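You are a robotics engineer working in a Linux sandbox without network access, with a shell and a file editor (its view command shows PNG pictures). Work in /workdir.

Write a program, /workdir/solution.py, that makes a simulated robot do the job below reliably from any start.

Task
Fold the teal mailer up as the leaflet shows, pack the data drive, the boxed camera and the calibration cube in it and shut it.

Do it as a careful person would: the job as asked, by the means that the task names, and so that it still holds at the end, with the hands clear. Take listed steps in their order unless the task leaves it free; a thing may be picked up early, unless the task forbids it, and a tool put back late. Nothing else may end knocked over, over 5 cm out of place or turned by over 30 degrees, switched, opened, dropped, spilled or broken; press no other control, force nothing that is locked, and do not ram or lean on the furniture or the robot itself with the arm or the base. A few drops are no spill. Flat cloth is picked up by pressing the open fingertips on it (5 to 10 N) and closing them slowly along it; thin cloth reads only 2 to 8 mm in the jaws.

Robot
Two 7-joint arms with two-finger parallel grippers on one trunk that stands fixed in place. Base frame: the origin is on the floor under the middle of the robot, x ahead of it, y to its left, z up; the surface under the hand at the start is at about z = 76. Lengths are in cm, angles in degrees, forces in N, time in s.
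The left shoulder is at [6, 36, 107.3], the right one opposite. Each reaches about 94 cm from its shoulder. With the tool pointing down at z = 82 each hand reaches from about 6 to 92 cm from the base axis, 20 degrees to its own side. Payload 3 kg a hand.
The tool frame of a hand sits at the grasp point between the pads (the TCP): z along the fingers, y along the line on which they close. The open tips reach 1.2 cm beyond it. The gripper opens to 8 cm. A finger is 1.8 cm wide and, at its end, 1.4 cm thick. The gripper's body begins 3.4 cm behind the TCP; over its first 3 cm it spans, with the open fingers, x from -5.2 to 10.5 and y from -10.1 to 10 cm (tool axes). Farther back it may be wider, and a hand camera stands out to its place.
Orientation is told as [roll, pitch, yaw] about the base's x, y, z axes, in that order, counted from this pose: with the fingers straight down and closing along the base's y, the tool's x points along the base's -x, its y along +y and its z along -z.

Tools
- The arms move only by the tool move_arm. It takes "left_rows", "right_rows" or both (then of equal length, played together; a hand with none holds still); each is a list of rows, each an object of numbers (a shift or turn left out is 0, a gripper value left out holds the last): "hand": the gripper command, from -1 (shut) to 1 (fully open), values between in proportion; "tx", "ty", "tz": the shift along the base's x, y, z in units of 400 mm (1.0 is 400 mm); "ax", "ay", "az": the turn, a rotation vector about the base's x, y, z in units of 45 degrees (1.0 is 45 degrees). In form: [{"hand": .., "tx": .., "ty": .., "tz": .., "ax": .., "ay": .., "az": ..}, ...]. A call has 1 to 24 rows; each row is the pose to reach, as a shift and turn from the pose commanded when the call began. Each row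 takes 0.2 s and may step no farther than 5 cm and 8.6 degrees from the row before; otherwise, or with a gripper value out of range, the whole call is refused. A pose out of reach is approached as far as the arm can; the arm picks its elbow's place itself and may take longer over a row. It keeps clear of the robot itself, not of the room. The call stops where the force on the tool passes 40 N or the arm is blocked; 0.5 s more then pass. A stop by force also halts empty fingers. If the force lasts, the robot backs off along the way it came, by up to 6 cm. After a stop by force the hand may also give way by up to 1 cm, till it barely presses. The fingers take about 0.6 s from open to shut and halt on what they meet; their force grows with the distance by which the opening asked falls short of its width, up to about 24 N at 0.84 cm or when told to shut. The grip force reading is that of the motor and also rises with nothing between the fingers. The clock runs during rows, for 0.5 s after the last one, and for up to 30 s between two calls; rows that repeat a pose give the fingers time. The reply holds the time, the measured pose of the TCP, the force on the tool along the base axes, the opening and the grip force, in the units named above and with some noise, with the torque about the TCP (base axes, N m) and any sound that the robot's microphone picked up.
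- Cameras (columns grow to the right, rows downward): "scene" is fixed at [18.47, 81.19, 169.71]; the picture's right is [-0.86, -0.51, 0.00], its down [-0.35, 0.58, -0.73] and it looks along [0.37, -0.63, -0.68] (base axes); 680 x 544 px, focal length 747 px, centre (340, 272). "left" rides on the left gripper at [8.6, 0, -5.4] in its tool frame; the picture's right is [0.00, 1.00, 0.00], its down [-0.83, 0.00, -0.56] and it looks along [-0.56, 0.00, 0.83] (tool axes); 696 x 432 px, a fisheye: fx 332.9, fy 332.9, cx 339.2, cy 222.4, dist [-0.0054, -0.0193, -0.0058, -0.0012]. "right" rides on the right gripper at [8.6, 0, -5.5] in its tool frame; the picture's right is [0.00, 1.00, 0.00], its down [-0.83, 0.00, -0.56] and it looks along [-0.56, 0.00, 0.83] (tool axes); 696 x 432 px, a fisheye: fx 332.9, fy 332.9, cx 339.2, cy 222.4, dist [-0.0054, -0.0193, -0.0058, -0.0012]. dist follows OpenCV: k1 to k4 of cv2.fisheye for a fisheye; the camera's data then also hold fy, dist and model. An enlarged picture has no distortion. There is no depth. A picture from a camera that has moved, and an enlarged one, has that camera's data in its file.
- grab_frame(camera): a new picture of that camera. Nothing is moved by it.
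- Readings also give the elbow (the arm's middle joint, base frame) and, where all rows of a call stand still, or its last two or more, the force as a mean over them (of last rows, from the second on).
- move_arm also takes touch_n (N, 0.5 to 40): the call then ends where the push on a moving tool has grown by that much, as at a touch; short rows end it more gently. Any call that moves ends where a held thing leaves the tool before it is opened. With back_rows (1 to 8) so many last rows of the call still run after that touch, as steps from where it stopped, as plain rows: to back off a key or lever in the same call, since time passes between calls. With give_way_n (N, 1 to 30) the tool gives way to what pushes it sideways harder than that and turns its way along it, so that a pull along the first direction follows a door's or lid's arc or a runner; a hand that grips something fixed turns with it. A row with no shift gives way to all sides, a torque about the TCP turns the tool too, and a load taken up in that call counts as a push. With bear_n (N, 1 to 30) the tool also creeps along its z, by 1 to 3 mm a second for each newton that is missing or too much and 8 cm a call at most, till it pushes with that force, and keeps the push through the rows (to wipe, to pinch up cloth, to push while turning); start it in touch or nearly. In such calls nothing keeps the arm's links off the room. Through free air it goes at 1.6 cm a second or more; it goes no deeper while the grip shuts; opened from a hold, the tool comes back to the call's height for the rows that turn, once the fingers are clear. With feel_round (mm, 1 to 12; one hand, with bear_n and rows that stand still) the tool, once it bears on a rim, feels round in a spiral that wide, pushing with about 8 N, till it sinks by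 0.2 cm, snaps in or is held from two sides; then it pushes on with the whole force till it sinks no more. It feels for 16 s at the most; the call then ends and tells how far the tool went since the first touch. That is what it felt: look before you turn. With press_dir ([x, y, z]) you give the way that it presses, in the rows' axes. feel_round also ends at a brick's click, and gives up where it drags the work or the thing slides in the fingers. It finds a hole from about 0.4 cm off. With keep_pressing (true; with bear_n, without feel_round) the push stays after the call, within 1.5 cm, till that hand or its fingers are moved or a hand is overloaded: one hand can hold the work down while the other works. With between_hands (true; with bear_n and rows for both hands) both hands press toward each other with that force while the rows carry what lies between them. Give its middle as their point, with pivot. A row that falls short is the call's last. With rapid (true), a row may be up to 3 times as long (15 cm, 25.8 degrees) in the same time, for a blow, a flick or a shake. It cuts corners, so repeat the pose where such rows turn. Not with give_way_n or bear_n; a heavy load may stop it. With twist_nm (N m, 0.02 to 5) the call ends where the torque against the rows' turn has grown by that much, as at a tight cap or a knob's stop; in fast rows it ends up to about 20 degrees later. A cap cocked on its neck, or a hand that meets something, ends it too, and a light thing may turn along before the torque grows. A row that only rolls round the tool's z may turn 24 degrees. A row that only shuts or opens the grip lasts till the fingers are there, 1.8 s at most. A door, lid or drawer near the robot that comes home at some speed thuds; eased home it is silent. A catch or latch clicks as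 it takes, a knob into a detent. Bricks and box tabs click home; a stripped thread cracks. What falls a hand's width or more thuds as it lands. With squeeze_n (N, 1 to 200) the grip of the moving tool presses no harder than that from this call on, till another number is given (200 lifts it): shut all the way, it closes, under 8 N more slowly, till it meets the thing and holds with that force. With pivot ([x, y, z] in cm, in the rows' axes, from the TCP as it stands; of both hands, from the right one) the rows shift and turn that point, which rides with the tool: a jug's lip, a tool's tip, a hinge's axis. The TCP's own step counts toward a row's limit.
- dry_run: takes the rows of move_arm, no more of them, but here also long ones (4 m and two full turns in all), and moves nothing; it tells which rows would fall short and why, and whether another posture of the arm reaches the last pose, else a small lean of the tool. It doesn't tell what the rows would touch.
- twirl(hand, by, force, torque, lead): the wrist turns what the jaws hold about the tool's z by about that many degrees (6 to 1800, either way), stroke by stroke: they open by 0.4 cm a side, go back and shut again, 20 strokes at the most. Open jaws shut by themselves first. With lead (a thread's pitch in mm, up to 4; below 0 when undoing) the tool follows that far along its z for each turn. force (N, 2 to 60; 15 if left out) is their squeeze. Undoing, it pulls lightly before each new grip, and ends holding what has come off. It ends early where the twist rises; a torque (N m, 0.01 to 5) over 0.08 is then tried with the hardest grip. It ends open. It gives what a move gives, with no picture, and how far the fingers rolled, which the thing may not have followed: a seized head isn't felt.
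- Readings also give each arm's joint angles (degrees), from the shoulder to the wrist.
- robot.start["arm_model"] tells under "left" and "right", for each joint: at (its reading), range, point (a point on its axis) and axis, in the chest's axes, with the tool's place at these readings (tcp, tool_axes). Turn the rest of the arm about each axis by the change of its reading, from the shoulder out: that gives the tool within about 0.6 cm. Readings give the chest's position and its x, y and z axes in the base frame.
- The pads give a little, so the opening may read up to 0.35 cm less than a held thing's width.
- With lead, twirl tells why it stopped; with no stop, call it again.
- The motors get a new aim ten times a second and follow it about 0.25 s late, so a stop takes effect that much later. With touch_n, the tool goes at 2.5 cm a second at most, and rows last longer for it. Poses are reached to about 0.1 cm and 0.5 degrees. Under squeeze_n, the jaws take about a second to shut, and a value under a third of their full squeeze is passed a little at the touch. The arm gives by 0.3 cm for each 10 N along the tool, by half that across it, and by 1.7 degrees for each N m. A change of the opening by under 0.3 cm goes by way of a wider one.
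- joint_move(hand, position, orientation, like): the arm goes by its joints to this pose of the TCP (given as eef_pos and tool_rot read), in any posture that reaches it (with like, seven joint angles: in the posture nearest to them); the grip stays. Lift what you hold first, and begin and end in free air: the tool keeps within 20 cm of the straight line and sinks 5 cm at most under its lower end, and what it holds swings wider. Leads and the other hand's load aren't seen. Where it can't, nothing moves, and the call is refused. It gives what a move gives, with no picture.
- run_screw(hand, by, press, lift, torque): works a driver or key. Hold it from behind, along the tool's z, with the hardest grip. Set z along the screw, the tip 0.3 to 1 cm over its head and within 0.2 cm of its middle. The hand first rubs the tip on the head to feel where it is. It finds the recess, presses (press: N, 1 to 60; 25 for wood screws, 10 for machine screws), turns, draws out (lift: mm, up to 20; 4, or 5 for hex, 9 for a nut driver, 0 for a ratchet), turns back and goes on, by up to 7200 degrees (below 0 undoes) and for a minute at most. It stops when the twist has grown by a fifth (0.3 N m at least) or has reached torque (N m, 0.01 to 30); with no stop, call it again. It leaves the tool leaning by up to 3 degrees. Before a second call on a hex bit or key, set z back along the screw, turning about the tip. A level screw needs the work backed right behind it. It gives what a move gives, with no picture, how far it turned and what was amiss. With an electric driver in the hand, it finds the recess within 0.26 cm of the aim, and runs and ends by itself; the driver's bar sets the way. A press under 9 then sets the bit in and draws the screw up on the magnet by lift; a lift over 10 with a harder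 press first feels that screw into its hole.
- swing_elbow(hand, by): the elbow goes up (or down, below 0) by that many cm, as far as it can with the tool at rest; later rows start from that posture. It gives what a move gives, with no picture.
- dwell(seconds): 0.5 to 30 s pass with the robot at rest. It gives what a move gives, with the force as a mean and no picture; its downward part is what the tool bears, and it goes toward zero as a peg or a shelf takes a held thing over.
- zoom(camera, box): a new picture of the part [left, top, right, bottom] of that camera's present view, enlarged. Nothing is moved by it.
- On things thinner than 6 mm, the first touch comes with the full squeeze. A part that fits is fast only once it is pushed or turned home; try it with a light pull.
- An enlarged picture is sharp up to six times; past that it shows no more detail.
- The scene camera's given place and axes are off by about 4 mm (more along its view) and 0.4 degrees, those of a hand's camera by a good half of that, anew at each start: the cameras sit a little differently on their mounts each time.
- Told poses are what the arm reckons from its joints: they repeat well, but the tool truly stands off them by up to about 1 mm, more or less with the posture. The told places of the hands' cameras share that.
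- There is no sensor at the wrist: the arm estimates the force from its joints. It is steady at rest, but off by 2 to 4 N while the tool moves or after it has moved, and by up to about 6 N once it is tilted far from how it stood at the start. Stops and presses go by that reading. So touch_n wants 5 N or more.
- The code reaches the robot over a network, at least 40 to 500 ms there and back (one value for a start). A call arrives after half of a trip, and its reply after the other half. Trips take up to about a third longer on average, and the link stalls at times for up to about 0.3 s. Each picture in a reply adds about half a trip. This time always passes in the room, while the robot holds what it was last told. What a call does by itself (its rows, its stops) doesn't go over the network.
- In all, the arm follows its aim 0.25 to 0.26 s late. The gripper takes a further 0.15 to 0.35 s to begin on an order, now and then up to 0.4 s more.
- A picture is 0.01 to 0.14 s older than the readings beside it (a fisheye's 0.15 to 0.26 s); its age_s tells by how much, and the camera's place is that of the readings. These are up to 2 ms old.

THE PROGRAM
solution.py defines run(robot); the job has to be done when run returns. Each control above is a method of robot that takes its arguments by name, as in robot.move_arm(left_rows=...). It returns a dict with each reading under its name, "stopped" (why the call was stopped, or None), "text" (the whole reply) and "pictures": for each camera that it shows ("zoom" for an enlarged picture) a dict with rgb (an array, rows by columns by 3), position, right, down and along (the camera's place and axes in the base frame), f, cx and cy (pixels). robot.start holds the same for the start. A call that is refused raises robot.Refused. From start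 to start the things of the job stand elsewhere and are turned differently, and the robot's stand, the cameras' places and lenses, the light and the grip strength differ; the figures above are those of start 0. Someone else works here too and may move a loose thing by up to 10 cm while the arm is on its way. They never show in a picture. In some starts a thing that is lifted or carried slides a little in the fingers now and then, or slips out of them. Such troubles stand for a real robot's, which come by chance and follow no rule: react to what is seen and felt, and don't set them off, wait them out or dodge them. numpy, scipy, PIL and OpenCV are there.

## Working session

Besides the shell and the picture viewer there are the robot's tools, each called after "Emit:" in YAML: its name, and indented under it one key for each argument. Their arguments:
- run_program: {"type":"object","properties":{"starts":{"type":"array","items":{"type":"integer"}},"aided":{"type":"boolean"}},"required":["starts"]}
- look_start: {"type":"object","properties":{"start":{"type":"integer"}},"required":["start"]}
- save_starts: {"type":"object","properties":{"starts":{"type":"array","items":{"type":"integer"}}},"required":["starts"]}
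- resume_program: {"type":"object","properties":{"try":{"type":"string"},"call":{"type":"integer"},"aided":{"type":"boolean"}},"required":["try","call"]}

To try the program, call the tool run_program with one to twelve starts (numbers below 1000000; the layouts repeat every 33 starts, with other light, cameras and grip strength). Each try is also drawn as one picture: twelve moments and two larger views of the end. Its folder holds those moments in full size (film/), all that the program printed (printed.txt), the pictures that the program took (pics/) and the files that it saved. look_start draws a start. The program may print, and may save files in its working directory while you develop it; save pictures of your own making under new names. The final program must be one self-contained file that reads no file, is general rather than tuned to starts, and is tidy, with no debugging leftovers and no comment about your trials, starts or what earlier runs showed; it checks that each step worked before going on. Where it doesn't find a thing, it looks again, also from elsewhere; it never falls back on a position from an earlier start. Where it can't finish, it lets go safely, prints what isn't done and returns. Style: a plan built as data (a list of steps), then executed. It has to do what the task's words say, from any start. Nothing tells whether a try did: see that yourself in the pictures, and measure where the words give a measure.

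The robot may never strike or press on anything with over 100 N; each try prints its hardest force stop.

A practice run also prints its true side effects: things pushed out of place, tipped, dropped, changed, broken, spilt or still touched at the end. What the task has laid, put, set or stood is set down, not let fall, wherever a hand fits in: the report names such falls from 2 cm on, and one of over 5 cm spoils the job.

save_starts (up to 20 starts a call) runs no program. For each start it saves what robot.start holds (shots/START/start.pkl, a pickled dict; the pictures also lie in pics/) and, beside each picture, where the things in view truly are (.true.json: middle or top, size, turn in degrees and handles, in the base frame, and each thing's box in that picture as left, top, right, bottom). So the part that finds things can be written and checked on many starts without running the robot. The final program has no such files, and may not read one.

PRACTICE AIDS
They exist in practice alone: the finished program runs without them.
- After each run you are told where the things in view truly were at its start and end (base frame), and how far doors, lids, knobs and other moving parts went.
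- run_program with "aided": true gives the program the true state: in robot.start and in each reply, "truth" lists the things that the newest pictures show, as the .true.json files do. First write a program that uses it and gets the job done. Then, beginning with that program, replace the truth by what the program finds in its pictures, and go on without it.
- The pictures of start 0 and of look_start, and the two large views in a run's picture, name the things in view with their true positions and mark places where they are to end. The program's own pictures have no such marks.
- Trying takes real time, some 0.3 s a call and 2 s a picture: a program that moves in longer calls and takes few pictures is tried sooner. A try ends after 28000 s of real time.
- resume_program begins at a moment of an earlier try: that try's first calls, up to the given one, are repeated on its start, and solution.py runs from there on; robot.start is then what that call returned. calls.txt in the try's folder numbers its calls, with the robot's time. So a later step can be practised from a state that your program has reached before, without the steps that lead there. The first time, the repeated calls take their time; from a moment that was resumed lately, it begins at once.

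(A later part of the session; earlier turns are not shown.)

```bash
cd /workdir/dev; grep -n "def " p4_job.py; sed -n '/def shut/,$p' p4_job.py; for s in 323 314 321 318; do echo $s; ls ../runs/092_start$s/pics/*.png | xargs -n1 basename | tr '\n' ' '; echo; done
```

```text
8:    def __init__(self, robot):
17:    def world(self, stops):
20:    def go(self, side, *stops, **options):
23:    def go_both(self, paths, **options):
27:    def at(self, side):
30:    def prepare(self, side, *stops, beside=()):
33:    def touch_down(self, side, depth, force=8.0, step=0.3):
37:    def pinch(self, side):
40:    def vantage(self, side, target, attitude, height):
45:    def lookout(self, side):
50:    def reachable(self, side, pose):
53:    def aside(self, side):
57:    def peer(self, poses):
63:    def rest(self, *sides):
69:    def look(self, *creases):
86:    def survey(self):
103:    def glance(self, side):
108:    def press(self, side, attitude, u, v, force, beside=()):
120:    def slide(self, side, spot, way):
128:    def hold(self, side):
137:    def unhold(self):
144:    def let_go(self):
158:    def find_edge(self, side, spot):
160:        def lowest():
177:    def tipping_hand(self):
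185:    def draw_nearer(self):
195:    def tip_base(self):
205:        def spot(depth, height):
208:        def hook(angle, gap=OPEN):
212:        def carry(base, front):
224:            def arc(angle, reach=radius):
248:    def drag(self, side, set_angle):
262:    def astray(self):
266:    def handy(self):
271:    def fetch(self):
278:        def grip(angle):
294:    def behind(side, end, reach, v, angle, tilt=0.0, inset=1.9, drop=1.9):
301:    def front_wall(self):
303:        def at(angle):
318:    def back_wall(self):
322:        def at(angle, inset=1.9):
342:    def ear(self, s, wall):
349:        def at(angle):
371:    def right_back_wall(self):
373:        def at(angle):
385:    def side_wall(self, s):
396:        def rolled(angle):
399:        def up(angle, tip=0.0):
405:        def over(angle):
410:        def down(angle):
417:        def astride(angle, lean=40, opening=OPEN):
453:    def latch(self, side):
471:    def clicked(self, side):
474:    def doubled(self, side):
487:    def find(self, item):
501:    def way_to_grip(self, item, pose):
503:        def cost(choice):
513:    def grip_on(item, tilt):
517:    def holds(self, item):
520:    def clearance(self, item, points):
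527:    def way_out(self, item, pose, tool):
545:    def fingers_on(self, item, pose, tilt):
553:    def pick(self, item, pose):
586:    def seat(self, item, grip, face):
594:    def lower(self, item, grip, face):
608:    def pack(self, item):
640:    def above_walls(pose):
644:    def put_back(self, item, way):
654:    def inside(self, pose):
657:    def packed(self, item):
666:    def lid_axes(self, lid):
671:    def tuck_axes(self, lid, tuck):
674:    def tuck_grip(self, side):
683:    def wing(self, s):
689:        def at(angle):
717:    def hold_box(self, s):
731:    def tuck(self):
737:        def at(k):
752:    def shut(self):
758:        def lid(angle):
761:        def on_tuck(angle, bent, r=3.5):
766:        def on_both(angle, bent):
770:        def on_lid(angle):
773:        def through(pose, *states):
792:    def is_shut(self):
    def shut(self):
        """One finger lowers the lid while the other turns the tuck in behind the front wall."""
        s = RIGHT if self.arms.links[RIGHT].spare(self.frame @ put(along_u(RIGHT), (5, 0, 24))) > 1.5 else LEFT
        self.hold_box(-s)
        gap, attitude = 5.15, along_u(s, 0, -9)

        def lid(angle):
            return shift(5.55, 0, 5.96) @ ry(-angle)

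        def on_tuck(angle, bent, r=3.5):
            outer = FINGER * np.interp(angle + bent, (90, 108), (1, 0))
            point = apply(lid(angle) @ shift(0, 0, TUCK_U - LID_U) @ ry(-bent), (0.15, 0, r + outer * 0.6))
            return put(attitude, point, (0, -s * (gap / 2 + outer), TIP))

        def on_both(angle, bent):
            return min((on_tuck(angle, bent, r) for r in np.arange(1, 4.6, 0.02)),
                       key=lambda pose: abs(apply(inv(lid(angle)) @ pose, (0, s * gap / 2, TIP))[0] - 0.15))

        def on_lid(angle):
            return put(attitude, apply(lid(angle), (0.15, 0, 6.0)), (0, s * 3.5, TIP)), 7.0

        def through(pose, *states):
            return [pose(*(a + k * (b - a))) for a, b in zip(np.array(states), np.array(states[1:]))
                    for k in sweep(0, 1, 4 / max(4, abs(b - a).max()))]

        angle, bent = self.bend["back"] + self.bend["lid"] - 90, self.bend["tuck"]
        first = on_tuck(angle - 8, bent)
        strokes = [through(on_tuck, (angle - 8, bent), (angle + 2, bent), (30, bent + 16), (50, bent + 20), (55, 80)),
                   through(on_both, (55, 85), (55, 112), (62, 112), (72, 104)),
                   [on_lid(72)] * 3 + [on_lid(angle) for angle in sweep(72, 93, 2)]]
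        self.prepare(s, shift(0, 0, 5) @ first, first, *sum(strokes, [])[::4])
        self.go(s, (shift(0, 0, 5) @ first, gap), first)
        for stroke in strokes:
            self.go(s, *stroke)
        self.arms.wait(3)
        self.arms.rise(s, 8)
        self.go(s, self.aside(s))
        self.unhold()
        self.bend.update(back=91, lid=91, tuck=88)

    def is_shut(self):
        """Whether the lid was last seen lying level on the walls."""
        return abs(self.bend["back"] + self.bend["lid"] - 181) < 6
323
000_left.png 000_right.png 000_scene.png 002_left.png 003_right.png 004_scene.png 008_left.png 013_right.png 017_left.png 018_right.png 022_right.png 065_right.png 076_left.png 087_left.png 099_left.png 104_left.png 105_right.png 109_left.png 121_right.png 130_right.png 136_left.png 137_right.png 140_right.png 152_left.png 160_left.png 164_left.png 169_left.png 170_right.png 175_right.png 202_left.png 203_right.png 207_left.png 236_left.png 237_right.png 240_right.png 243_right.png 248_right.png 252_right.png 255_left.png 257_right.png 265_left.png 266_right.png 269_right.png 272_right.png 277_right.png 281_right.png 284_left.png 286_right.png 297_left.png 298_right.png 301_right.png 305_right.png 309_right.png 314_right.png 317_left.png 319_right.png 326_left.png 327_right.png 331_right.png 345_left.png 346_right.png 351_left.png 364_left.png 365_right.png 369_left.png 383_right.png 398_left.png 399_right.png 
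314
000_left.png 000_right.png 000_scene.png 002_left.png 003_right.png 004_scene.png 008_left.png 014_right.png 018_left.png 019_right.png 023_left.png 067_left.png 078_right.png 084_left.png 085_right.png 089_right.png 101_left.png 114_left.png 120_left.png 121_right.png 124_left.png 136_right.png 145_right.png 151_left.png 152_right.png 155_right.png 167_left.png 175_left.png 178_left.png 184_left.png 185_right.png 188_right.png 216_left.png 217_right.png 220_left.png 248_left.png 249_right.png 252_right.png 257_right.png 261_right.png 265_right.png 268_left.png 270_right.png 278_left.png 279_right.png 282_right.png 287_right.png 291_right.png 295_right.png 298_left.png 300_right.png 311_left.png 312_right.png 315_right.png 318_right.png 323_right.png 327_right.png 330_left.png 332_right.png 339_left.png 340_right.png 345_right.png 358_left.png 359_right.png 364_left.png 377_left.png 378_right.png 382_left.png 396_right.png 411_left.png 412_right.png 
321
000_left.png 000_right.png 000_scene.png 002_left.png 003_right.png 004_scene.png 008_left.png 014_right.png 018_left.png 019_right.png 024_left.png 071_left.png 082_right.png 088_left.png 089_right.png 092_right.png 106_left.png 119_left.png 124_left.png 125_right.png 129_left.png 141_right.png 150_right.png 155_left.png 156_right.png 160_right.png 173_left.png 182_left.png 185_left.png 191_left.png 192_right.png 195_right.png 222_left.png 223_right.png 227_left.png 255_left.png 256_right.png 259_right.png 262_right.png 267_right.png 271_right.png 274_left.png 276_right.png 284_left.png 285_right.png 288_right.png 291_right.png 295_right.png 300_right.png 303_left.png 305_right.png 315_left.png 316_right.png 320_right.png 323_right.png 327_right.png 331_right.png 334_left.png 336_right.png 344_left.png 345_right.png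 349_right.png 363_left.png 364_right.png 368_left.png 382_left.png 383_right.png 386_left.png 401_right.png 416_left.png 417_right.png 
318
000_left.png 000_right.png 000_scene.png 002_left.png 003_right.png 004_scene.png 008_left.png 014_right.png 018_left.png 019_right.png 024_left.png 035_left.png 036_right.png 041_left.png 052_left.png 053_right.png 058_left.png 097_left.png 108_right.png 114_left.png 115_right.png 118_right.png 130_left.png 141_left.png 147_left.png 148_right.png 151_left.png 163_right.png 172_right.png 178_left.png 179_right.png 182_right.png 194_left.png 202_left.png 205_left.png 211_left.png 212_right.png 215_right.png 242_left.png 243_right.png 246_left.png 273_left.png 274_right.png 277_right.png 280_right.png 285_right.png 289_right.png 292_left.png 294_right.png 301_left.png 302_right.png 306_right.png 309_right.png 313_right.png 317_right.png 321_left.png 323_right.png 333_left.png 334_right.png 337_right.png 341_right.png 345_right.png 349_right.png 352_left.png 354_right.png 361_left.png 362_right.png 367_right.png 380_left.png 381_right.png 386_left.png 399_left.png 400_right.png 403_left.png 418_right.png 426_right.png 445_left.png 446_right.png 
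```

```bash
cd /workdir/runs; paste <(sed -n 55,80p 092_start323/calls.txt) <(sed -n 55,80p 092_start314/calls.txt); echo; paste <(tail -32 092_start323/calls.txt) <(tail -32 092_start319/calls.txt) <(tail -32 092_start318/calls.txt)
```

```text
55 112.8 s move_arm	55 118.9 s move_arm
56 113.8 s move_arm	56 120.4 s move_arm
57 114.9 s move_arm	57 121.5 s move_arm
58 117.0 s move_arm	58 122.6 s move_arm
59 119.2 s move_arm	59 125.5 s move_arm
60 119.4 s grab_frame	60 128.5 s move_arm
61 124.0 s move_arm	61 128.8 s grab_frame
62 129.5 s move_arm	62 130.9 s move_arm
63 131.0 s move_arm	63 132.1 s move_arm
64 139.7 s dwell	64 133.8 s move_arm
65 144.7 s move_arm	65 136.2 s move_arm
66 147.7 s move_arm	66 136.4 s grab_frame
67 147.9 s grab_frame	67 136.7 s grab_frame
68 151.9 s move_arm	68 140.9 s move_arm
69 157.4 s move_arm	69 142.1 s move_arm
70 162.8 s move_arm	70 142.2 s grab_frame
71 164.7 s move_arm	71 144.7 s move_arm
72 173.4 s dwell	72 146.5 s move_arm
73 178.9 s move_arm	73 147.8 s move_arm
74 182.5 s move_arm	74 150.7 s move_arm
75 184.4 s move_arm	75 156.2 s move_arm
76 184.6 s grab_frame	76 157.5 s move_arm
77 186.8 s move_arm	77 166.2 s dwell
78 187.9 s move_arm	78 171.2 s move_arm
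79 189.6 s move_arm	79 173.6 s move_arm
80 191.9 s move_arm	80 173.8 s grab_frame

320 699.3 s move_arm	333 702.1 s dwell	367 807.1 s move_arm
321 700.4 s move_arm	334 704.8 s move_arm	368 808.4 s move_arm
322 700.5 s grab_frame	335 706.2 s move_arm	369 809.7 s move_arm
323 701.8 s move_arm	336 707.4 s move_arm	370 811.8 s move_arm
324 703.6 s move_arm	337 709.4 s move_arm	371 811.9 s grab_frame
325 704.9 s move_arm	338 709.5 s grab_frame	372 814.3 s move_arm
326 707.3 s joint_move	339 711.7 s move_arm	373 815.4 s move_arm
327 709.7 s move_arm	340 712.6 s move_arm	374 817.0 s move_arm
328 711.0 s move_arm	341 714.4 s move_arm	375 819.3 s move_arm
329 712.3 s move_arm	342 716.6 s move_arm	376 820.6 s joint_move
330 716.9 s move_arm	343 719.5 s move_arm	377 823.3 s move_arm
331 721.6 s dwell	344 720.5 s move_arm	378 824.4 s move_arm
332 724.4 s move_arm	345 720.6 s grab_frame	379 824.5 s grab_frame
333 725.9 s move_arm	346 721.6 s move_arm	380 825.7 s move_arm
334 727.9 s move_arm	347 723.5 s move_arm	381 827.5 s move_arm
335 730.0 s move_arm	348 724.7 s move_arm	382 828.8 s move_arm
336 730.1 s grab_frame	349 726.4 s joint_move	383 832.6 s joint_move
337 734.1 s move_arm	350 728.5 s move_arm	384 835.5 s move_arm
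338 739.2 s move_arm	351 733.5 s move_arm	385 840.5 s move_arm
339 742.4 s move_arm	352 736.5 s move_arm	386 843.6 s move_arm
340 745.9 s move_arm	353 739.9 s move_arm	387 847.1 s move_arm
341 749.6 s dwell	354 743.5 s dwell	388 850.7 s dwell
342 750.7 s move_arm	355 744.5 s move_arm	389 851.8 s move_arm
343 751.8 s move_arm	356 745.5 s move_arm	390 852.8 s move_arm
344 754.2 s move_arm	357 748.4 s move_arm	391 855.3 s move_arm
345 755.4 s move_arm	358 749.4 s move_arm	392 856.4 s move_arm
346 756.5 s move_arm	359 750.4 s move_arm	393 857.5 s move_arm
347 758.4 s move_arm	360 752.0 s move_arm	394 859.1 s move_arm
348 760.7 s move_arm	361 754.9 s move_arm	395 861.4 s move_arm
349 763.0 s move_arm	362 757.8 s move_arm	396 863.6 s move_arm
350 763.1 s grab_frame	363 757.9 s grab_frame	397 863.8 s grab_frame
351 763.4 s grab_frame	364 758.0 s grab_frame	398 864.0 s grab_frame
```

Emit:
run_program:
  starts: [324,325,326,327,328,329,330,331,332]

```text
start 324: the program ran to its end; ended at 812 s after 355 calls; force stops 0; side effects: none; picture: runs/093_start324/film.png
truly, at the start (base frame, cm): teal mailer middle [52.3, 6.0, 76.1], turned -109.0 degrees; data drive middle [52.9, -28.5, 77.3], turned 118.0 degrees; teal mailer inside top [52.7, 5.9, 76.3], turned -109.0 degrees; boxed camera middle [46.5, -32.5, 77.7], turned 125.0 degrees; calibration cube middle [58.8, -24.7, 77.8], turned 134.0 degrees; post tray middle [52.9, -28.5, 76.6], turned 122.0 degrees; teal mailer left outer wall middle [56.4, 17.6, 76.1], turned to -0.0 degrees (shut 90.0, open 0.0); teal mailer left wall top middle [57.5, 20.6, 76.1], turned to 0.0 degrees (shut 90.0, open 0.0); teal mailer left back ear middle [64.1, 14.1, 76.1], turned to 0.0 degrees (shut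 90.0, open 0.0); teal mailer left inner wall middle [58.6, 23.6, 76.1], turned to 0.0 degrees (shut 90.0, open 0.0); toy eggplant middle [72.2, -34.7, 77.6], turned -81.0 degrees; teal mailer left front ear middle [48.2, 19.7, 76.1], turned to -0.0 degrees (shut 90.0, open 0.0); teal mailer back wall middle [60.4, 3.2, 76.1], turned to -0.0 degrees (shut 90.0, open 0.0); teal mailer left lid wing middle [71.8, 10.1, 76.1], turned to 0.0 degrees (shut 90.0, open 0.0); teal mailer right inner wall middle [46.1, -11.6, 76.1], turned to 0.0 degrees (shut 90.0, open 0.0); teal mailer front wall middle [44.3, 8.9, 76.1], turned to 0.0 degrees (shut 90.0, open 0.0)
truly, at the end (base frame, cm): teal mailer right wall top middle [51.2, -0.1, 82.0], turned to 88.0 degrees (shut 90.0, open 0.0); teal mailer left wall top middle [51.6, 18.0, 82.0], turned to 87.7 degrees (shut 90.0, open 0.0); teal mailer lid middle [51.5, 9.0, 81.7], turned to 91.1 degrees (shut 90.0, open 0.0); teal mailer right lid wing middle [51.3, 0.8, 79.6], turned to 91.1 degrees (shut 90.0, open 0.0); teal mailer left lid wing middle [51.6, 17.1, 79.6], turned to 91.7 degrees (shut 90.0, open 0.0); teal mailer right inner wall middle [51.2, 0.3, 79.1], turned to 91.3 degrees (shut 90.0, open 0.0); teal mailer right outer wall middle [51.2, -0.4, 79.1], turned to 89.5 degrees (shut 90.0, open 0.0); teal mailer left inner wall middle [51.6, 17.6, 79.1], turned to 91.6 degrees (shut 90.0, open 0.0); teal mailer left outer wall middle [51.7, 18.3, 79.1], turned to 89.5 degrees (shut 90.0, open 0.0); teal mailer back wall middle [57.0, 8.8, 79.1], turned to 91.3 degrees (shut 90.0, open 0.0); teal mailer front wall middle [45.7, 9.1, 79.0], turned to 87.7 degrees (shut 90.0, open 0.0)
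truly, parts that move: teal mailer left outer wall turns from 90 (shut) to 0 (open) degrees: -0 at the start, -0 to 90.5 on the way, 89.5 at the end; teal mailer left wall top turns from 90 (shut) to 0 (open) degrees: 0 at the start, -0.4 to 89.2 on the way, 87.7 at the end; teal mailer left back ear turns from 90 (shut) to 0 (open) degrees: 0 at the start, -13 to 159.8 on the way, 89.5 at the end; teal mailer left inner wall turns from 90 (shut) to 0 (open) degrees: 0 at the start, 0 to 109.5 on the way, 91.6 at the end; teal mailer left front ear turns from 90 (shut) to 0 (open) degrees: -0 at the start, -17.8 to 158 on the way, 89.7 at the end; teal mailer back wall turns from 90 (shut) to 0 (open) degrees: -0 at the start, -0 to 147.7 on the way, 91.3 at the end; teal mailer left lid wing turns from 90 (shut) to 0 (open) degrees: 0 at the start, 0 to 159.7 on the way, 91.7 at the end; teal mailer right inner wall turns from 90 (shut) to 0 (open) degrees: 0 at the start, 0 to 107.8 on the way, 91.3 at the end
The mailer is folded, packed and shut.

start 325: the program ran to its end; ended at 779 s after 355 calls; force stops 0; side effects: none; picture: runs/093_start325/film.png
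truly, at the start (base frame, cm): teal mailer middle [46.2, 10.0, 76.1], turned -87.0 degrees; data drive middle [51.9, -22.1, 77.3], turned -51.0 degrees; teal mailer inside top [46.6, 10.0, 76.3], turned -87.0 degrees; boxed camera middle [57.4, -17.0, 77.7], turned -44.0 degrees; calibration cube middle [46.8, -26.9, 77.8], turned -35.0 degrees; teal mailer back wall middle [54.8, 10.5, 76.1], turned to -0.0 degrees (shut 90.0, open 0.0); teal mailer left back ear middle [54.0, 21.9, 76.1], turned to 0.0 degrees (shut 90.0, open 0.0); teal mailer lid middle [63.2, 11.0, 76.1], turned to -0.0 degrees (shut 90.0, open 0.0); teal mailer left lid wing middle [62.7, 21.3, 76.1], turned to 0.0 degrees (shut 90.0, open 0.0); post tray middle [51.9, -22.1, 76.6], turned -47.0 degrees; teal mailer left outer wall middle [45.6, 22.2, 76.1], turned to -0.0 degrees (shut 90.0, open 0.0); teal mailer left wall top middle [45.4, 25.5, 76.1], turned to 0.0 degrees (shut 90.0, open 0.0); toy eggplant middle [72.2, -29.7, 77.6], turned -81.0 degrees; teal mailer right back ear middle [55.3, -1.0, 76.1], turned to 0.0 degrees (shut 90.0, open 0.0); teal mailer tuck flap middle [71.2, 11.4, 76.1], turned to -0.0 degrees (shut 90.0, open 0.0); teal mailer right lid wing middle [63.8, 0.6, 76.1], turned to 0.0 degrees (shut 90.0, open 0.0)
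truly, at the end (base frame, cm): teal mailer right wall top middle [51.8, 4.9, 82.0], turned to 88.2 degrees (shut 90.0, open 0.0); teal mailer left wall top middle [51.4, 23.0, 82.0], turned to 87.7 degrees (shut 90.0, open 0.0); teal mailer lid middle [51.6, 13.9, 81.8], turned to 90.6 degrees (shut 90.0, open 0.0); teal mailer right lid wing middle [51.7, 5.8, 79.6], turned to 91.5 degrees (shut 90.0, open 0.0); teal mailer left lid wing middle [51.5, 22.1, 79.6], turned to 90.5 degrees (shut 90.0, open 0.0); teal mailer right inner wall middle [51.7, 5.3, 79.1], turned to 91.1 degrees (shut 90.0, open 0.0); teal mailer right outer wall middle [51.8, 4.6, 79.1], turned to 89.5 degrees (shut 90.0, open 0.0); teal mailer left outer wall middle [51.4, 23.3, 79.1], turned to 89.5 degrees (shut 90.0, open 0.0); teal mailer left inner wall middle [51.4, 22.6, 79.1], turned to 91.6 degrees (shut 90.0, open 0.0); teal mailer back wall middle [57.2, 14.0, 79.1], turned to 91.3 degrees (shut 90.0, open 0.0); teal mailer tuck flap middle [46.2, 13.8, 79.0], turned to 88.9 degrees (shut 90.0, open 0.0); teal mailer front wall middle [45.9, 13.8, 79.0], turned to 88.2 degrees (shut 90.0, open 0.0)
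truly, parts that move: teal mailer back wall turns from 90 (shut) to 0 (open) degrees: -0 at the start, -0 to 148 on the way, 91.3 at the end; teal mailer left back ear turns from 90 (shut) to 0 (open) degrees: 0 at the start, -27.8 to 158.6 on the way, 89.8 at the end; teal mailer lid turns from 90 (shut) to 0 (open) degrees: -0 at the start, -1.9 to 90.6 on the way, 90.6 at the end; teal mailer left lid wing turns from 90 (shut) to 0 (open) degrees: 0 at the start, 0 to 157.8 on the way, 90.5 at the end; teal mailer left outer wall turns from 90 (shut) to 0 (open) degrees: -0 at the start, -0 to 90.6 on the way, 89.5 at the end; teal mailer left wall top turns from 90 (shut) to 0 (open) degrees: 0 at the start, -0.4 to 89.2 on the way, 87.7 at the end; teal mailer right back ear turns from 90 (shut) to 0 (open) degrees: 0 at the start, -27.8 to 152.2 on the way, 89.5 at the end; teal mailer tuck flap turns from 90 (shut) to 0 (open) degrees: -0 at the start, -0.4 to 103.3 on the way, 88.9 at the end
The mailer is folded, packed and shut.

start 326: the program ran to its end; ended at 840 s after 370 calls; force stops 0; side effects: none; picture: runs/093_start326/film.png
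truly, at the start (base frame, cm): teal mailer middle [53.8, 20.1, 76.1], turned -82.0 degrees; data drive middle [68.0, -9.9, 77.3], turned -90.0 degrees; teal mailer inside top [54.2, 20.1, 76.3], turned -82.0 degrees; boxed camera middle [75.5, -9.4, 77.7], turned -83.0 degrees; calibration cube middle [61.0, -10.4, 77.8], turned -74.0 degrees; teal mailer left back ear middle [60.6, 32.6, 76.1], turned to 0.0 degrees (shut 90.0, open 0.0); teal mailer left lid wing middle [69.3, 32.6, 76.1], turned to 0.0 degrees (shut 90.0, open 0.0); teal mailer back wall middle [62.3, 21.2, 76.1], turned to -0.0 degrees (shut 90.0, open 0.0); teal mailer lid middle [70.6, 22.4, 76.1], turned to -0.0 degrees (shut 90.0, open 0.0); teal mailer left outer wall middle [52.1, 32.2, 76.1], turned to -0.0 degrees (shut 90.0, open 0.0); teal mailer left wall top middle [51.7, 35.4, 76.1], turned to 0.0 degrees (shut 90.0, open 0.0); teal mailer left inner wall middle [51.3, 38.6, 76.1], turned to 0.0 degrees (shut 90.0, open 0.0); teal mailer right inner wall middle [56.4, 1.6, 76.1], turned to 0.0 degrees (shut 90.0, open 0.0); post tray middle [68.0, -9.9, 76.6], turned -86.0 degrees; teal mailer tuck flap middle [78.5, 23.5, 76.1], turned to -0.0 degrees (shut 90.0, open 0.0); teal mailer right wall top middle [55.9, 4.7, 76.1], turned to 0.0 degrees (shut 90.0, open 0.0)
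truly, at the end (base frame, cm): teal mailer right wall top middle [53.3, 10.7, 82.0], turned to 87.8 degrees (shut 90.0, open 0.0); teal mailer left wall top middle [53.5, 28.7, 82.0], turned to 89.0 degrees (shut 90.0, open 0.0); teal mailer lid middle [53.4, 19.7, 81.7], turned to 91.1 degrees (shut 90.0, open 0.0); teal mailer right lid wing middle [53.4, 11.5, 79.6], turned to 91.3 degrees (shut 90.0, open 0.0); teal mailer left lid wing middle [53.5, 27.8, 79.6], turned to 91.1 degrees (shut 90.0, open 0.0); teal mailer right inner wall middle [53.3, 11.0, 79.1], turned to 91.5 degrees (shut 90.0, open 0.0); teal mailer right outer wall middle [53.3, 10.3, 79.1], turned to 89.5 degrees (shut 90.0, open 0.0); teal mailer left outer wall middle [53.5, 29.0, 79.1], turned to 89.5 degrees (shut 90.0, open 0.0); teal mailer left inner wall middle [53.5, 28.3, 79.1], turned to 90.3 degrees (shut 90.0, open 0.0); teal mailer back wall middle [59.0, 19.6, 79.1], turned to 91.3 degrees (shut 90.0, open 0.0); teal mailer tuck flap middle [48.0, 19.7, 78.9], turned to 88.4 degrees (shut 90.0, open 0.0); teal mailer front wall middle [47.6, 19.7, 79.0], turned to 87.9 degrees (shut 90.0, open 0.0); post tray middle [68.0, -9.9, 76.6], turned -86.0 degrees
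truly, parts that move: teal mailer left back ear turns from 90 (shut) to 0 (open) degrees: 0 at the start, -13.4 to 159.1 on the way, 89.8 at the end; teal mailer left lid wing turns from 90 (shut) to 0 (open) degrees: 0 at the start, 0 to 158.4 on the way, 91.1 at the end; teal mailer back wall turns from 90 (shut) to 0 (open) degrees: -0 at the start, -0 to 148 on the way, 91.3 at the end; teal mailer lid turns from 90 (shut) to 0 (open) degrees: -0 at the start, -2.4 to 91.1 on the way, 91.1 at the end; teal mailer left outer wall turns from 90 (shut) to 0 (open) degrees: -0 at the start, -0.1 to 90.6 on the way, 89.5 at the end; teal mailer left wall top turns from 90 (shut) to 0 (open) degrees: 0 at the start, -0.4 to 89.3 on the way, 89 at the end; teal mailer left inner wall turns from 90 (shut) to 0 (open) degrees: 0 at the start, 0 to 102.1 on the way, 90.3 at the end; teal mailer right inner wall turns from 90 (shut) to 0 (open) degrees: 0 at the start, 0 to 108.3 on the way, 91.5 at the end
The mailer is folded, packed and shut.

start 327: the program ran to its end; ended at 898 s after 410 calls; force stops 0; side effects: none; picture: runs/093_start327/film.png
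truly, at the start (base frame, cm): teal mailer middle [51.1, 7.8, 76.1], turned -62.0 degrees; data drive middle [56.7, -30.9, 77.3], turned 108.0 degrees; teal mailer inside top [51.5, 8.0, 76.3], turned -62.0 degrees; boxed camera middle [49.7, -33.7, 77.7], turned 115.0 degrees; calibration cube middle [63.2, -28.4, 77.8], turned 124.0 degrees; post tray middle [56.7, -30.9, 76.6], turned 112.0 degrees; teal mailer lid middle [66.1, 15.7, 76.1], turned to -0.0 degrees (shut 90.0, open 0.0); teal mailer tuck flap middle [73.2, 19.5, 76.1], turned to -0.0 degrees (shut 90.0, open 0.0); teal mailer left lid wing middle [61.3, 24.9, 76.1], turned to 0.0 degrees (shut 90.0, open 0.0); teal mailer back wall middle [58.7, 11.8, 76.1], turned to -0.0 degrees (shut 90.0, open 0.0); teal mailer right lid wing middle [71.0, 6.7, 76.1], turned to 0.0 degrees (shut 90.0, open 0.0); teal mailer left back ear middle [53.1, 21.9, 76.1], turned to 0.0 degrees (shut 90.0, open 0.0); teal mailer right back ear middle [63.9, 1.6, 76.1], turned to 0.0 degrees (shut 90.0, open 0.0); toy eggplant middle [77.2, -39.7, 77.6], turned -81.0 degrees; mailer leaflet middle [94.2, 8.8, 89.3], turned -71.0 degrees; teal mailer left outer wall middle [45.4, 18.6, 76.1], turned to -0.0 degrees (shut 90.0, open 0.0)
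truly, at the end (base frame, cm): teal mailer left wall top middle [54.4, 18.0, 82.0], turned to 82.5 degrees (shut 90.0, open 0.0); teal mailer right wall top middle [54.0, 0.0, 82.0], turned to 87.3 degrees (shut 90.0, open 0.0); teal mailer lid middle [54.2, 9.0, 81.8], turned to 90.3 degrees (shut 90.0, open 0.0); teal mailer left lid wing middle [54.3, 17.2, 79.7], turned to 90.1 degrees (shut 90.0, open 0.0); teal mailer right lid wing middle [54.0, 0.8, 79.7], turned to 90.8 degrees (shut 90.0, open 0.0); teal mailer left inner wall middle [54.4, 17.6, 79.2], turned to 96.7 degrees (shut 90.0, open 0.0); teal mailer left outer wall middle [54.4, 18.3, 79.1], turned to 89.6 degrees (shut 90.0, open 0.0); teal mailer right inner wall middle [54.0, 0.4, 79.1], turned to 92.0 degrees (shut 90.0, open 0.0); teal mailer right outer wall middle [54.0, -0.4, 79.1], turned to 89.5 degrees (shut 90.0, open 0.0); teal mailer back wall middle [59.8, 8.9, 79.1], turned to 91.3 degrees (shut 90.0, open 0.0); teal mailer tuck flap middle [48.8, 9.1, 79.1], turned to 89.2 degrees (shut 90.0, open 0.0); teal mailer front wall middle [48.4, 9.1, 79.0], turned to 87.6 degrees (shut 90.0, open 0.0)
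truly, parts that move: teal mailer lid turns from 90 (shut) to 0 (open) degrees: -0 at the start, -2.1 to 90.3 on the way, 90.3 at the end; teal mailer tuck flap turns from 90 (shut) to 0 (open) degrees: -0 at the start, -0.5 to 105.8 on the way, 89.2 at the end; teal mailer left lid wing turns from 90 (shut) to 0 (open) degrees: 0 at the start, 0 to 156.8 on the way, 90.1 at the end; teal mailer back wall turns from 90 (shut) to 0 (open) degrees: -0 at the start, -0 to 148 on the way, 91.3 at the end; teal mailer right lid wing turns from 90 (shut) to 0 (open) degrees: 0 at the start, 0 to 158.4 on the way, 90.8 at the end; teal mailer left back ear turns from 90 (shut) to 0 (open) degrees: 0 at the start, -13.1 to 159.2 on the way, 90 at the end; teal mailer right back ear turns from 90 (shut) to 0 (open) degrees: 0 at the start, -27.8 to 153.4 on the way, 89.5 at the end; teal mailer left outer wall turns from 90 (shut) to 0 (open) degrees: -0 at the start, -0 to 90.6 on the way, 89.6 at the end
fold the left side wall over and lock it: the side wall is not between the jaws
pack the boxed camera: stopped in row 13 (right hand): the held thing left the tool; the commanded pose is now the measured one
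The mailer is folded, packed and shut.

start 328: the program ran to its end; ended at 870 s after 357 calls; force stops 0; side effects: none; picture: runs/093_start328/film.png
truly, at the start (base frame, cm): teal mailer middle [53.2, 25.7, 76.1], turned -96.0 degrees; data drive middle [56.4, -15.1, 77.3], turned -62.0 degrees; teal mailer inside top [53.6, 25.7, 76.3], turned -96.0 degrees; boxed camera middle [62.8, -11.1, 77.7], turned -55.0 degrees; calibration cube middle [50.5, -18.8, 77.8], turned -46.0 degrees; teal mailer front wall middle [44.7, 26.6, 76.1], turned to 0.0 degrees (shut 90.0, open 0.0); teal mailer right outer wall middle [52.0, 13.5, 76.1], turned to -0.0 degrees (shut 90.0, open 0.0); teal mailer right front ear middle [43.7, 15.1, 76.1], turned to -0.0 degrees (shut 90.0, open 0.0); post tray middle [56.4, -15.1, 76.6], turned -58.0 degrees; teal mailer back wall middle [61.7, 24.9, 76.1], turned to -0.0 degrees (shut 90.0, open 0.0); teal mailer right wall top middle [51.7, 10.3, 76.1], turned to 0.0 degrees (shut 90.0, open 0.0); teal mailer right back ear middle [60.5, 13.5, 76.1], turned to 0.0 degrees (shut 90.0, open 0.0); teal mailer left outer wall middle [54.4, 37.9, 76.1], turned to -0.0 degrees (shut 90.0, open 0.0); teal mailer left front ear middle [45.9, 38.0, 76.1], turned to -0.0 degrees (shut 90.0, open 0.0); teal mailer right inner wall middle [51.4, 7.2, 76.1], turned to 0.0 degrees (shut 90.0, open 0.0); teal mailer left back ear middle [62.7, 36.4, 76.1], turned to 0.0 degrees (shut 90.0, open 0.0)
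truly, at the end (base frame, cm): teal mailer right wall top middle [49.9, 7.1, 82.0], turned to 88.9 degrees (shut 90.0, open 0.0); teal mailer left wall top middle [50.4, 25.1, 82.0], turned to 87.7 degrees (shut 90.0, open 0.0); teal mailer lid middle [50.2, 16.1, 81.7], turned to 91.8 degrees (shut 90.0, open 0.0); teal mailer right lid wing middle [50.0, 8.0, 79.6], turned to 91.8 degrees (shut 90.0, open 0.0); teal mailer left lid wing middle [50.4, 24.2, 79.6], turned to 91.8 degrees (shut 90.0, open 0.0); teal mailer right outer wall middle [49.9, 6.7, 79.1], turned to 89.5 degrees (shut 90.0, open 0.0); teal mailer right inner wall middle [49.9, 7.4, 79.1], turned to 90.4 degrees (shut 90.0, open 0.0); teal mailer left outer wall middle [50.4, 25.4, 79.1], turned to 89.5 degrees (shut 90.0, open 0.0); teal mailer left inner wall middle [50.4, 24.7, 79.1], turned to 91.6 degrees (shut 90.0, open 0.0); teal mailer back wall middle [55.7, 15.9, 79.1], turned to 90.7 degrees (shut 90.0, open 0.0); teal mailer front wall middle [44.4, 16.2, 79.0], turned to 87.7 degrees (shut 90.0, open 0.0); post tray middle [56.4, -15.1, 76.6], turned -58.0 degrees
truly, parts that move: teal mailer front wall turns from 90 (shut) to 0 (open) degrees: 0 at the start, 0 to 144.1 on the way, 87.7 at the end; teal mailer right outer wall turns from 90 (shut) to 0 (open) degrees: -0 at the start, -0 to 90.5 on the way, 89.5 at the end; teal mailer right front ear turns from 90 (shut) to 0 (open) degrees: -0 at the start, -17.1 to 159.3 on the way, 89.5 at the end; teal mailer back wall turns from 90 (shut) to 0 (open) degrees: -0 at the start, -0 to 148.1 on the way, 90.7 at the end; teal mailer right wall top turns from 90 (shut) to 0 (open) degrees: 0 at the start, -0.5 to 89.5 on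 the way, 88.9 at the end; teal mailer right back ear turns from 90 (shut) to 0 (open) degrees: 0 at the start, -27.8 to 153.3 on the way, 89.5 at the end; teal mailer left outer wall turns from 90 (shut) to 0 (open) degrees: -0 at the start, -0 to 90.6 on the way, 89.5 at the end; teal mailer left front ear turns from 90 (shut) to 0 (open) degrees: -0 at the start, -17.1 to 160.6 on the way, 89.7 at the end
The mailer is folded, packed and shut.

start 329: the program ran to its end; ended at 766 s after 375 calls; force stops 0; side effects: none; picture: runs/093_start329/film.png
truly, at the start (base frame, cm): teal mailer middle [60.0, 14.9, 76.1], turned -78.0 degrees; data drive middle [64.6, -19.2, 77.3], turned -111.0 degrees; teal mailer inside top [60.3, 15.0, 76.3], turned -78.0 degrees; boxed camera middle [71.7, -21.3, 77.7], turned -104.0 degrees; calibration cube middle [57.9, -17.1, 77.8], turned -95.0 degrees; teal mailer left outer wall middle [57.4, 26.9, 76.1], turned to -0.0 degrees (shut 90.0, open 0.0); teal mailer left front ear middle [49.3, 24.3, 76.1], turned to -0.0 degrees (shut 90.0, open 0.0); teal mailer left wall top middle [56.7, 30.0, 76.1], turned to 0.0 degrees (shut 90.0, open 0.0); teal mailer left inner wall middle [56.1, 33.1, 76.1], turned to 0.0 degrees (shut 90.0, open 0.0); teal mailer front wall middle [51.6, 13.1, 76.1], turned to 0.0 degrees (shut 90.0, open 0.0); teal mailer left back ear middle [65.8, 27.9, 76.1], turned to 0.0 degrees (shut 90.0, open 0.0); teal mailer back wall middle [68.3, 16.7, 76.1], turned to -0.0 degrees (shut 90.0, open 0.0); teal mailer left lid wing middle [74.5, 28.5, 76.1], turned to 0.0 degrees (shut 90.0, open 0.0); post tray middle [64.6, -19.2, 76.6], turned -107.0 degrees; teal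 mailer right front ear middle [54.1, 1.9, 76.1], turned to -0.0 degrees (shut 90.0, open 0.0); teal mailer right outer wall middle [62.5, 2.9, 76.1], turned to -0.0 degrees (shut 90.0, open 0.0)
truly, at the end (base frame, cm): teal mailer right wall top middle [57.0, 4.6, 82.0], turned to 88.0 degrees (shut 90.0, open 0.0); teal mailer left wall top middle [57.0, 22.7, 82.0], turned to 87.5 degrees (shut 90.0, open 0.0); teal mailer lid middle [57.0, 13.7, 81.8], turned to 90.7 degrees (shut 90.0, open 0.0); teal mailer right lid wing middle [57.0, 5.5, 79.6], turned to 90.3 degrees (shut 90.0, open 0.0); teal mailer left lid wing middle [57.0, 21.9, 79.6], turned to 90.2 degrees (shut 90.0, open 0.0); teal mailer right inner wall middle [57.0, 5.0, 79.1], turned to 91.3 degrees (shut 90.0, open 0.0); teal mailer right outer wall middle [57.0, 4.3, 79.1], turned to 89.5 degrees (shut 90.0, open 0.0); teal mailer left inner wall middle [57.0, 22.3, 79.1], turned to 91.8 degrees (shut 90.0, open 0.0); teal mailer left outer wall middle [57.0, 23.0, 79.1], turned to 89.5 degrees (shut 90.0, open 0.0); teal mailer back wall middle [62.5, 13.7, 79.1], turned to 91.3 degrees (shut 90.0, open 0.0); teal mailer front wall middle [51.2, 13.7, 79.0], turned to 87.8 degrees (shut 90.0, open 0.0); post tray middle [64.6, -19.2, 76.6], turned -107.0 degrees
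truly, parts that move: teal mailer left outer wall turns from 90 (shut) to 0 (open) degrees: -0 at the start, -0.2 to 90.5 on the way, 89.5 at the end; teal mailer left front ear turns from 90 (shut) to 0 (open) degrees: -0 at the start, -16 to 158.8 on the way, 89.8 at the end; teal mailer left wall top turns from 90 (shut) to 0 (open) degrees: 0 at the start, -0.4 to 89 on the way, 87.5 at the end; teal mailer left inner wall turns from 90 (shut) to 0 (open) degrees: 0 at the start, 0 to 109.5 on the way, 91.8 at the end; teal mailer front wall turns from 90 (shut) to 0 (open) degrees: 0 at the start, 0 to 143.7 on the way, 87.8 at the end; teal mailer left back ear turns from 90 (shut) to 0 (open) degrees: 0 at the start, -13.5 to 159.4 on the way, 89.8 at the end; teal mailer back wall turns from 90 (shut) to 0 (open) degrees: -0 at the start, -0 to 148.2 on the way, 91.3 at the end; teal mailer left lid wing turns from 90 (shut) to 0 (open) degrees: 0 at the start, 0 to 157.8 on the way, 90.2 at the end
The mailer is folded, packed and shut.

start 330: the program ran to its end; ended at 806 s after 351 calls; force stops 0; side effects: none; picture: runs/093_start330/film.png
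truly, at the start (base frame, cm): teal mailer middle [54.8, 1.2, 76.1], turned -105.0 degrees; data drive middle [54.7, -36.3, 77.3], turned -25.0 degrees; teal mailer inside top [55.1, 1.1, 76.3], turned -105.0 degrees; boxed camera middle [57.4, -29.3, 77.7], turned -18.0 degrees; calibration cube middle [52.2, -42.8, 77.8], turned -9.0 degrees; teal mailer left outer wall middle [58.0, 13.0, 76.1], turned to -0.0 degrees (shut 90.0, open 0.0); teal mailer left back ear middle [65.9, 10.0, 76.1], turned to 0.0 degrees (shut 90.0, open 0.0); teal mailer left wall top middle [58.9, 16.1, 76.1], turned to 0.0 degrees (shut 90.0, open 0.0); teal mailer left inner wall middle [59.7, 19.2, 76.1], turned to 0.0 degrees (shut 90.0, open 0.0); teal mailer left front ear middle [49.7, 14.5, 76.1], turned to -0.0 degrees (shut 90.0, open 0.0); teal mailer back wall middle [63.0, -1.1, 76.1], turned to -0.0 degrees (shut 90.0, open 0.0); teal mailer left lid wing middle [73.9, 6.6, 76.1], turned to 0.0 degrees (shut 90.0, open 0.0); teal mailer front wall middle [46.5, 3.5, 76.1], turned to 0.0 degrees (shut 90.0, open 0.0); teal mailer lid middle [71.1, -3.3, 76.1], turned to -0.0 degrees (shut 90.0, open 0.0); post tray middle [54.7, -36.3, 76.6], turned -21.0 degrees; teal mailer right back ear middle [59.8, -12.1, 76.1], turned to 0.0 degrees (shut 90.0, open 0.0)
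truly, at the end (base frame, cm): teal mailer right wall top middle [53.6, 0.0, 82.0], turned to 88.0 degrees (shut 90.0, open 0.0); teal mailer left wall top middle [53.8, 18.0, 82.0], turned to 87.7 degrees (shut 90.0, open 0.0); teal mailer lid middle [53.7, 9.0, 81.7], turned to 91.1 degrees (shut 90.0, open 0.0); teal mailer right lid wing middle [53.7, 0.8, 79.6], turned to 90.9 degrees (shut 90.0, open 0.0); teal mailer left lid wing middle [53.8, 17.1, 79.6], turned to 91.5 degrees (shut 90.0, open 0.0); teal mailer right inner wall middle [53.6, 0.4, 79.1], turned to 91.3 degrees (shut 90.0, open 0.0); teal mailer right outer wall middle [53.6, -0.4, 79.1], turned to 89.5 degrees (shut 90.0, open 0.0); teal mailer left outer wall middle [53.8, 18.3, 79.1], turned to 89.5 degrees (shut 90.0, open 0.0); teal mailer left inner wall middle [53.8, 17.6, 79.1], turned to 91.6 degrees (shut 90.0, open 0.0); teal mailer back wall middle [59.3, 8.9, 79.1], turned to 91.3 degrees (shut 90.0, open 0.0); teal mailer front wall middle [48.0, 9.0, 79.0], turned to 88.5 degrees (shut 90.0, open 0.0)
truly, parts that move: teal mailer left outer wall turns from 90 (shut) to 0 (open) degrees: -0 at the start, -0 to 90.6 on the way, 89.5 at the end; teal mailer left back ear turns from 90 (shut) to 0 (open) degrees: 0 at the start, -13 to 159 on the way, 89.9 at the end; teal mailer left wall top turns from 90 (shut) to 0 (open) degrees: 0 at the start, -0.4 to 89.1 on the way, 87.7 at the end; teal mailer left inner wall turns from 90 (shut) to 0 (open) degrees: 0 at the start, 0 to 108 on the way, 91.6 at the end; teal mailer left front ear turns from 90 (shut) to 0 (open) degrees: -0 at the start, -21.9 to 162.6 on the way, 89.9 at the end; teal mailer back wall turns from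 90 (shut) to 0 (open) degrees: -0 at the start, -0 to 147.6 on the way, 91.3 at the end; teal mailer left lid wing turns from 90 (shut) to 0 (open) degrees: 0 at the start, 0 to 158.6 on the way, 91.5 at the end; teal mailer front wall turns from 90 (shut) to 0 (open) degrees: 0 at the start, 0 to 146 on the way, 88.5 at the end
The mailer is folded, packed and shut.

start 331: the program ran to its end; ended at 749 s after 366 calls; force stops 0; side effects: none; picture: runs/093_start331/film.png
truly, at the start (base frame, cm): teal mailer middle [46.5, 27.2, 76.1], turned -121.0 degrees; data drive middle [60.1, -10.7, 77.3], turned -10.0 degrees; teal mailer inside top [46.8, 27.0, 76.3], turned -121.0 degrees; boxed camera middle [60.8, -3.2, 77.7], turned -2.0 degrees; calibration cube middle [59.4, -17.7, 77.8], turned 7.0 degrees; teal mailer left outer wall middle [52.7, 37.8, 76.1], turned to -0.0 degrees (shut 90.0, open 0.0); teal mailer left wall top middle [54.4, 40.5, 76.1], turned to 0.0 degrees (shut 90.0, open 0.0); teal mailer left back ear middle [59.6, 32.8, 76.1], turned to 0.0 degrees (shut 90.0, open 0.0); teal mailer left inner wall middle [56.0, 43.3, 76.1], turned to 0.0 degrees (shut 90.0, open 0.0); teal mailer left front ear middle [45.1, 41.4, 76.1], turned to -0.0 degrees (shut 90.0, open 0.0); teal mailer back wall middle [53.9, 22.9, 76.1], turned to -0.0 degrees (shut 90.0, open 0.0); teal mailer left lid wing middle [66.4, 27.4, 76.1], turned to 0.0 degrees (shut 90.0, open 0.0); teal mailer front wall middle [39.2, 31.6, 76.1], turned to 0.0 degrees (shut 90.0, open 0.0); post tray middle [60.1, -10.7, 76.6], turned -6.0 degrees; toy eggplant middle [72.2, -19.7, 77.6], turned -81.0 degrees; teal mailer lid middle [61.1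, 18.6, 76.1], turned to -0.0 degrees (shut 90.0, open 0.0)
truly, at the end (base frame, cm): teal mailer right wall top middle [52.6, 15.0, 82.0], turned to 88.8 degrees (shut 90.0, open 0.0); teal mailer left wall top middle [53.1, 33.0, 82.0], turned to 88.7 degrees (shut 90.0, open 0.0); teal mailer lid middle [52.9, 24.0, 81.8], turned to 90.7 degrees (shut 90.0, open 0.0); teal mailer right lid wing middle [52.7, 15.9, 79.6], turned to 91.0 degrees (shut 90.0, open 0.0); teal mailer left lid wing middle [53.1, 32.2, 79.6], turned to 91.0 degrees (shut 90.0, open 0.0); teal mailer right outer wall middle [52.6, 14.7, 79.1], turned to 89.5 degrees (shut 90.0, open 0.0); teal mailer right inner wall middle [52.7, 15.4, 79.1], turned to 90.4 degrees (shut 90.0, open 0.0); teal mailer left outer wall middle [53.2, 33.4, 79.1], turned to 89.5 degrees (shut 90.0, open 0.0); teal mailer left inner wall middle [53.1, 32.7, 79.1], turned to 90.6 degrees (shut 90.0, open 0.0); teal mailer back wall middle [58.5, 23.9, 79.1], turned to 91.3 degrees (shut 90.0, open 0.0); teal mailer tuck flap middle [47.5, 24.2, 79.0], turned to 88.8 degrees (shut 90.0, open 0.0); teal mailer front wall middle [47.2, 24.2, 79.0], turned to 88.4 degrees (shut 90.0, open 0.0); post tray middle [60.1, -10.7, 76.6], turned -6.0 degrees
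truly, parts that move: teal mailer left outer wall turns from 90 (shut) to 0 (open) degrees: -0 at the start, -0 to 90.6 on the way, 89.5 at the end; teal mailer left wall top turns from 90 (shut) to 0 (open) degrees: 0 at the start, -0.4 to 90.4 on the way, 88.7 at the end; teal mailer left back ear turns from 90 (shut) to 0 (open) degrees: 0 at the start, -28.6 to 159 on the way, 89.5 at the end; teal mailer left inner wall turns from 90 (shut) to 0 (open) degrees: 0 at the start, 0 to 108 on the way, 90.6 at the end; teal mailer left front ear turns from 90 (shut) to 0 (open) degrees: -0 at the start, -18.7 to 159.5 on the way, 89.5 at the end; teal mailer back wall turns from 90 (shut) to 0 (open) degrees: -0 at the start, -0 to 148.4 on the way, 91.3 at the end; teal mailer left lid wing turns from 90 (shut) to 0 (open) degrees: 0 at the start, 0 to 158.3 on the way, 91 at the end; teal mailer front wall turns from 90 (shut) to 0 (open) degrees: 0 at the start, 0 to 144.8 on the way, 88.4 at the end
The mailer is folded, packed and shut.

start 332: the program ran to its end; ended at 795 s after 367 calls; force stops 0; side effects: none; picture: runs/093_start332/film.png
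truly, at the start (base frame, cm): teal mailer middle [60.1, 10.6, 76.1], turned -85.0 degrees; data drive middle [62.5, -24.7, 77.3], turned -128.0 degrees; teal mailer inside top [60.5, 10.6, 76.3], turned -85.0 degrees; boxed camera middle [68.7, -28.9, 77.7], turned -121.0 degrees; calibration cube middle [56.7, -20.8, 77.8], turned -112.0 degrees; teal mailer front wall middle [51.6, 9.8, 76.1], turned to 0.0 degrees (shut 90.0, open 0.0); teal mailer left front ear middle [50.7, 21.3, 76.1], turned to -0.0 degrees (shut 90.0, open 0.0); teal mailer left outer wall middle [59.0, 22.8, 76.1], turned to -0.0 degrees (shut 90.0, open 0.0); teal mailer right front ear middle [52.7, -1.6, 76.1], turned to -0.0 degrees (shut 90.0, open 0.0); teal mailer back wall middle [68.6, 11.3, 76.1], turned to -0.0 degrees (shut 90.0, open 0.0); teal mailer left wall top middle [58.8, 26.0, 76.1], turned to 0.0 degrees (shut 90.0, open 0.0); teal mailer right outer wall middle [61.1, -1.6, 76.1], turned to -0.0 degrees (shut 90.0, open 0.0); post tray middle [62.5, -24.7, 76.6], turned -124.0 degrees; teal mailer left back ear middle [67.5, 22.7, 76.1], turned to 0.0 degrees (shut 90.0, open 0.0); teal mailer left inner wall middle [58.5, 29.2, 76.1], turned to 0.0 degrees (shut 90.0, open 0.0); teal mailer right wall top middle [61.4, -4.9, 76.1], turned to 0.0 degrees (shut 90.0, open 0.0)
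truly, at the end (base frame, cm): teal mailer right wall top middle [53.9, 0.9, 82.0], turned to 87.6 degrees (shut 90.0, open 0.0); teal mailer left wall top middle [54.2, 18.9, 82.0], turned to 88.5 degrees (shut 90.0, open 0.0); teal mailer lid middle [54.1, 9.9, 81.8], turned to 90.6 degrees (shut 90.0, open 0.0); teal mailer right lid wing middle [53.9, 1.7, 79.6], turned to 90.7 degrees (shut 90.0, open 0.0); teal mailer left lid wing middle [54.2, 18.0, 79.6], turned to 90.9 degrees (shut 90.0, open 0.0); teal mailer right inner wall middle [53.9, 1.2, 79.1], turned to 91.7 degrees (shut 90.0, open 0.0); teal mailer right outer wall middle [53.9, 0.5, 79.1], turned to 89.5 degrees (shut 90.0, open 0.0); teal mailer left outer wall middle [54.2, 19.2, 79.1], turned to 89.5 degrees (shut 90.0, open 0.0); teal mailer left inner wall middle [54.2, 18.5, 79.1], turned to 90.8 degrees (shut 90.0, open 0.0); teal mailer back wall middle [59.7, 9.8, 79.1], turned to 91.3 degrees (shut 90.0, open 0.0); teal mailer tuck flap middle [48.7, 10.0, 79.0], turned to 88.9 degrees (shut 90.0, open 0.0); teal mailer front wall middle [48.3, 10.0, 79.0], turned to 87.8 degrees (shut 90.0, open 0.0); post tray middle [62.5, -24.8, 76.6], turned -123.0 degrees
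truly, parts that move: teal mailer front wall turns from 90 (shut) to 0 (open) degrees: 0 at the start, 0 to 143.6 on the way, 87.8 at the end; teal mailer left front ear turns from 90 (shut) to 0 (open) degrees: -0 at the start, -15.6 to 158.8 on the way, 89.9 at the end; teal mailer left outer wall turns from 90 (shut) to 0 (open) degrees: -0 at the start, -0 to 90.6 on the way, 89.5 at the end; teal mailer right front ear turns from 90 (shut) to 0 (open) degrees: -0 at the start, -15.6 to 161.1 on the way, 89.5 at the end; teal mailer back wall turns from 90 (shut) to 0 (open) degrees: -0 at the start, -0 to 148.2 on the way, 91.3 at the end; teal mailer left wall top turns from 90 (shut) to 0 (open) degrees: 0 at the start, -0.4 to 89.6 on the way, 88.5 at the end; teal mailer right outer wall turns from 90 (shut) to 0 (open) degrees: -0 at the start, -0 to 90.5 on the way, 89.5 at the end; teal mailer left back ear turns from 90 (shut) to 0 (open) degrees: 0 at the start, -13.2 to 160.2 on the way, 90 at the end
The mailer is folded, packed and shut.
```

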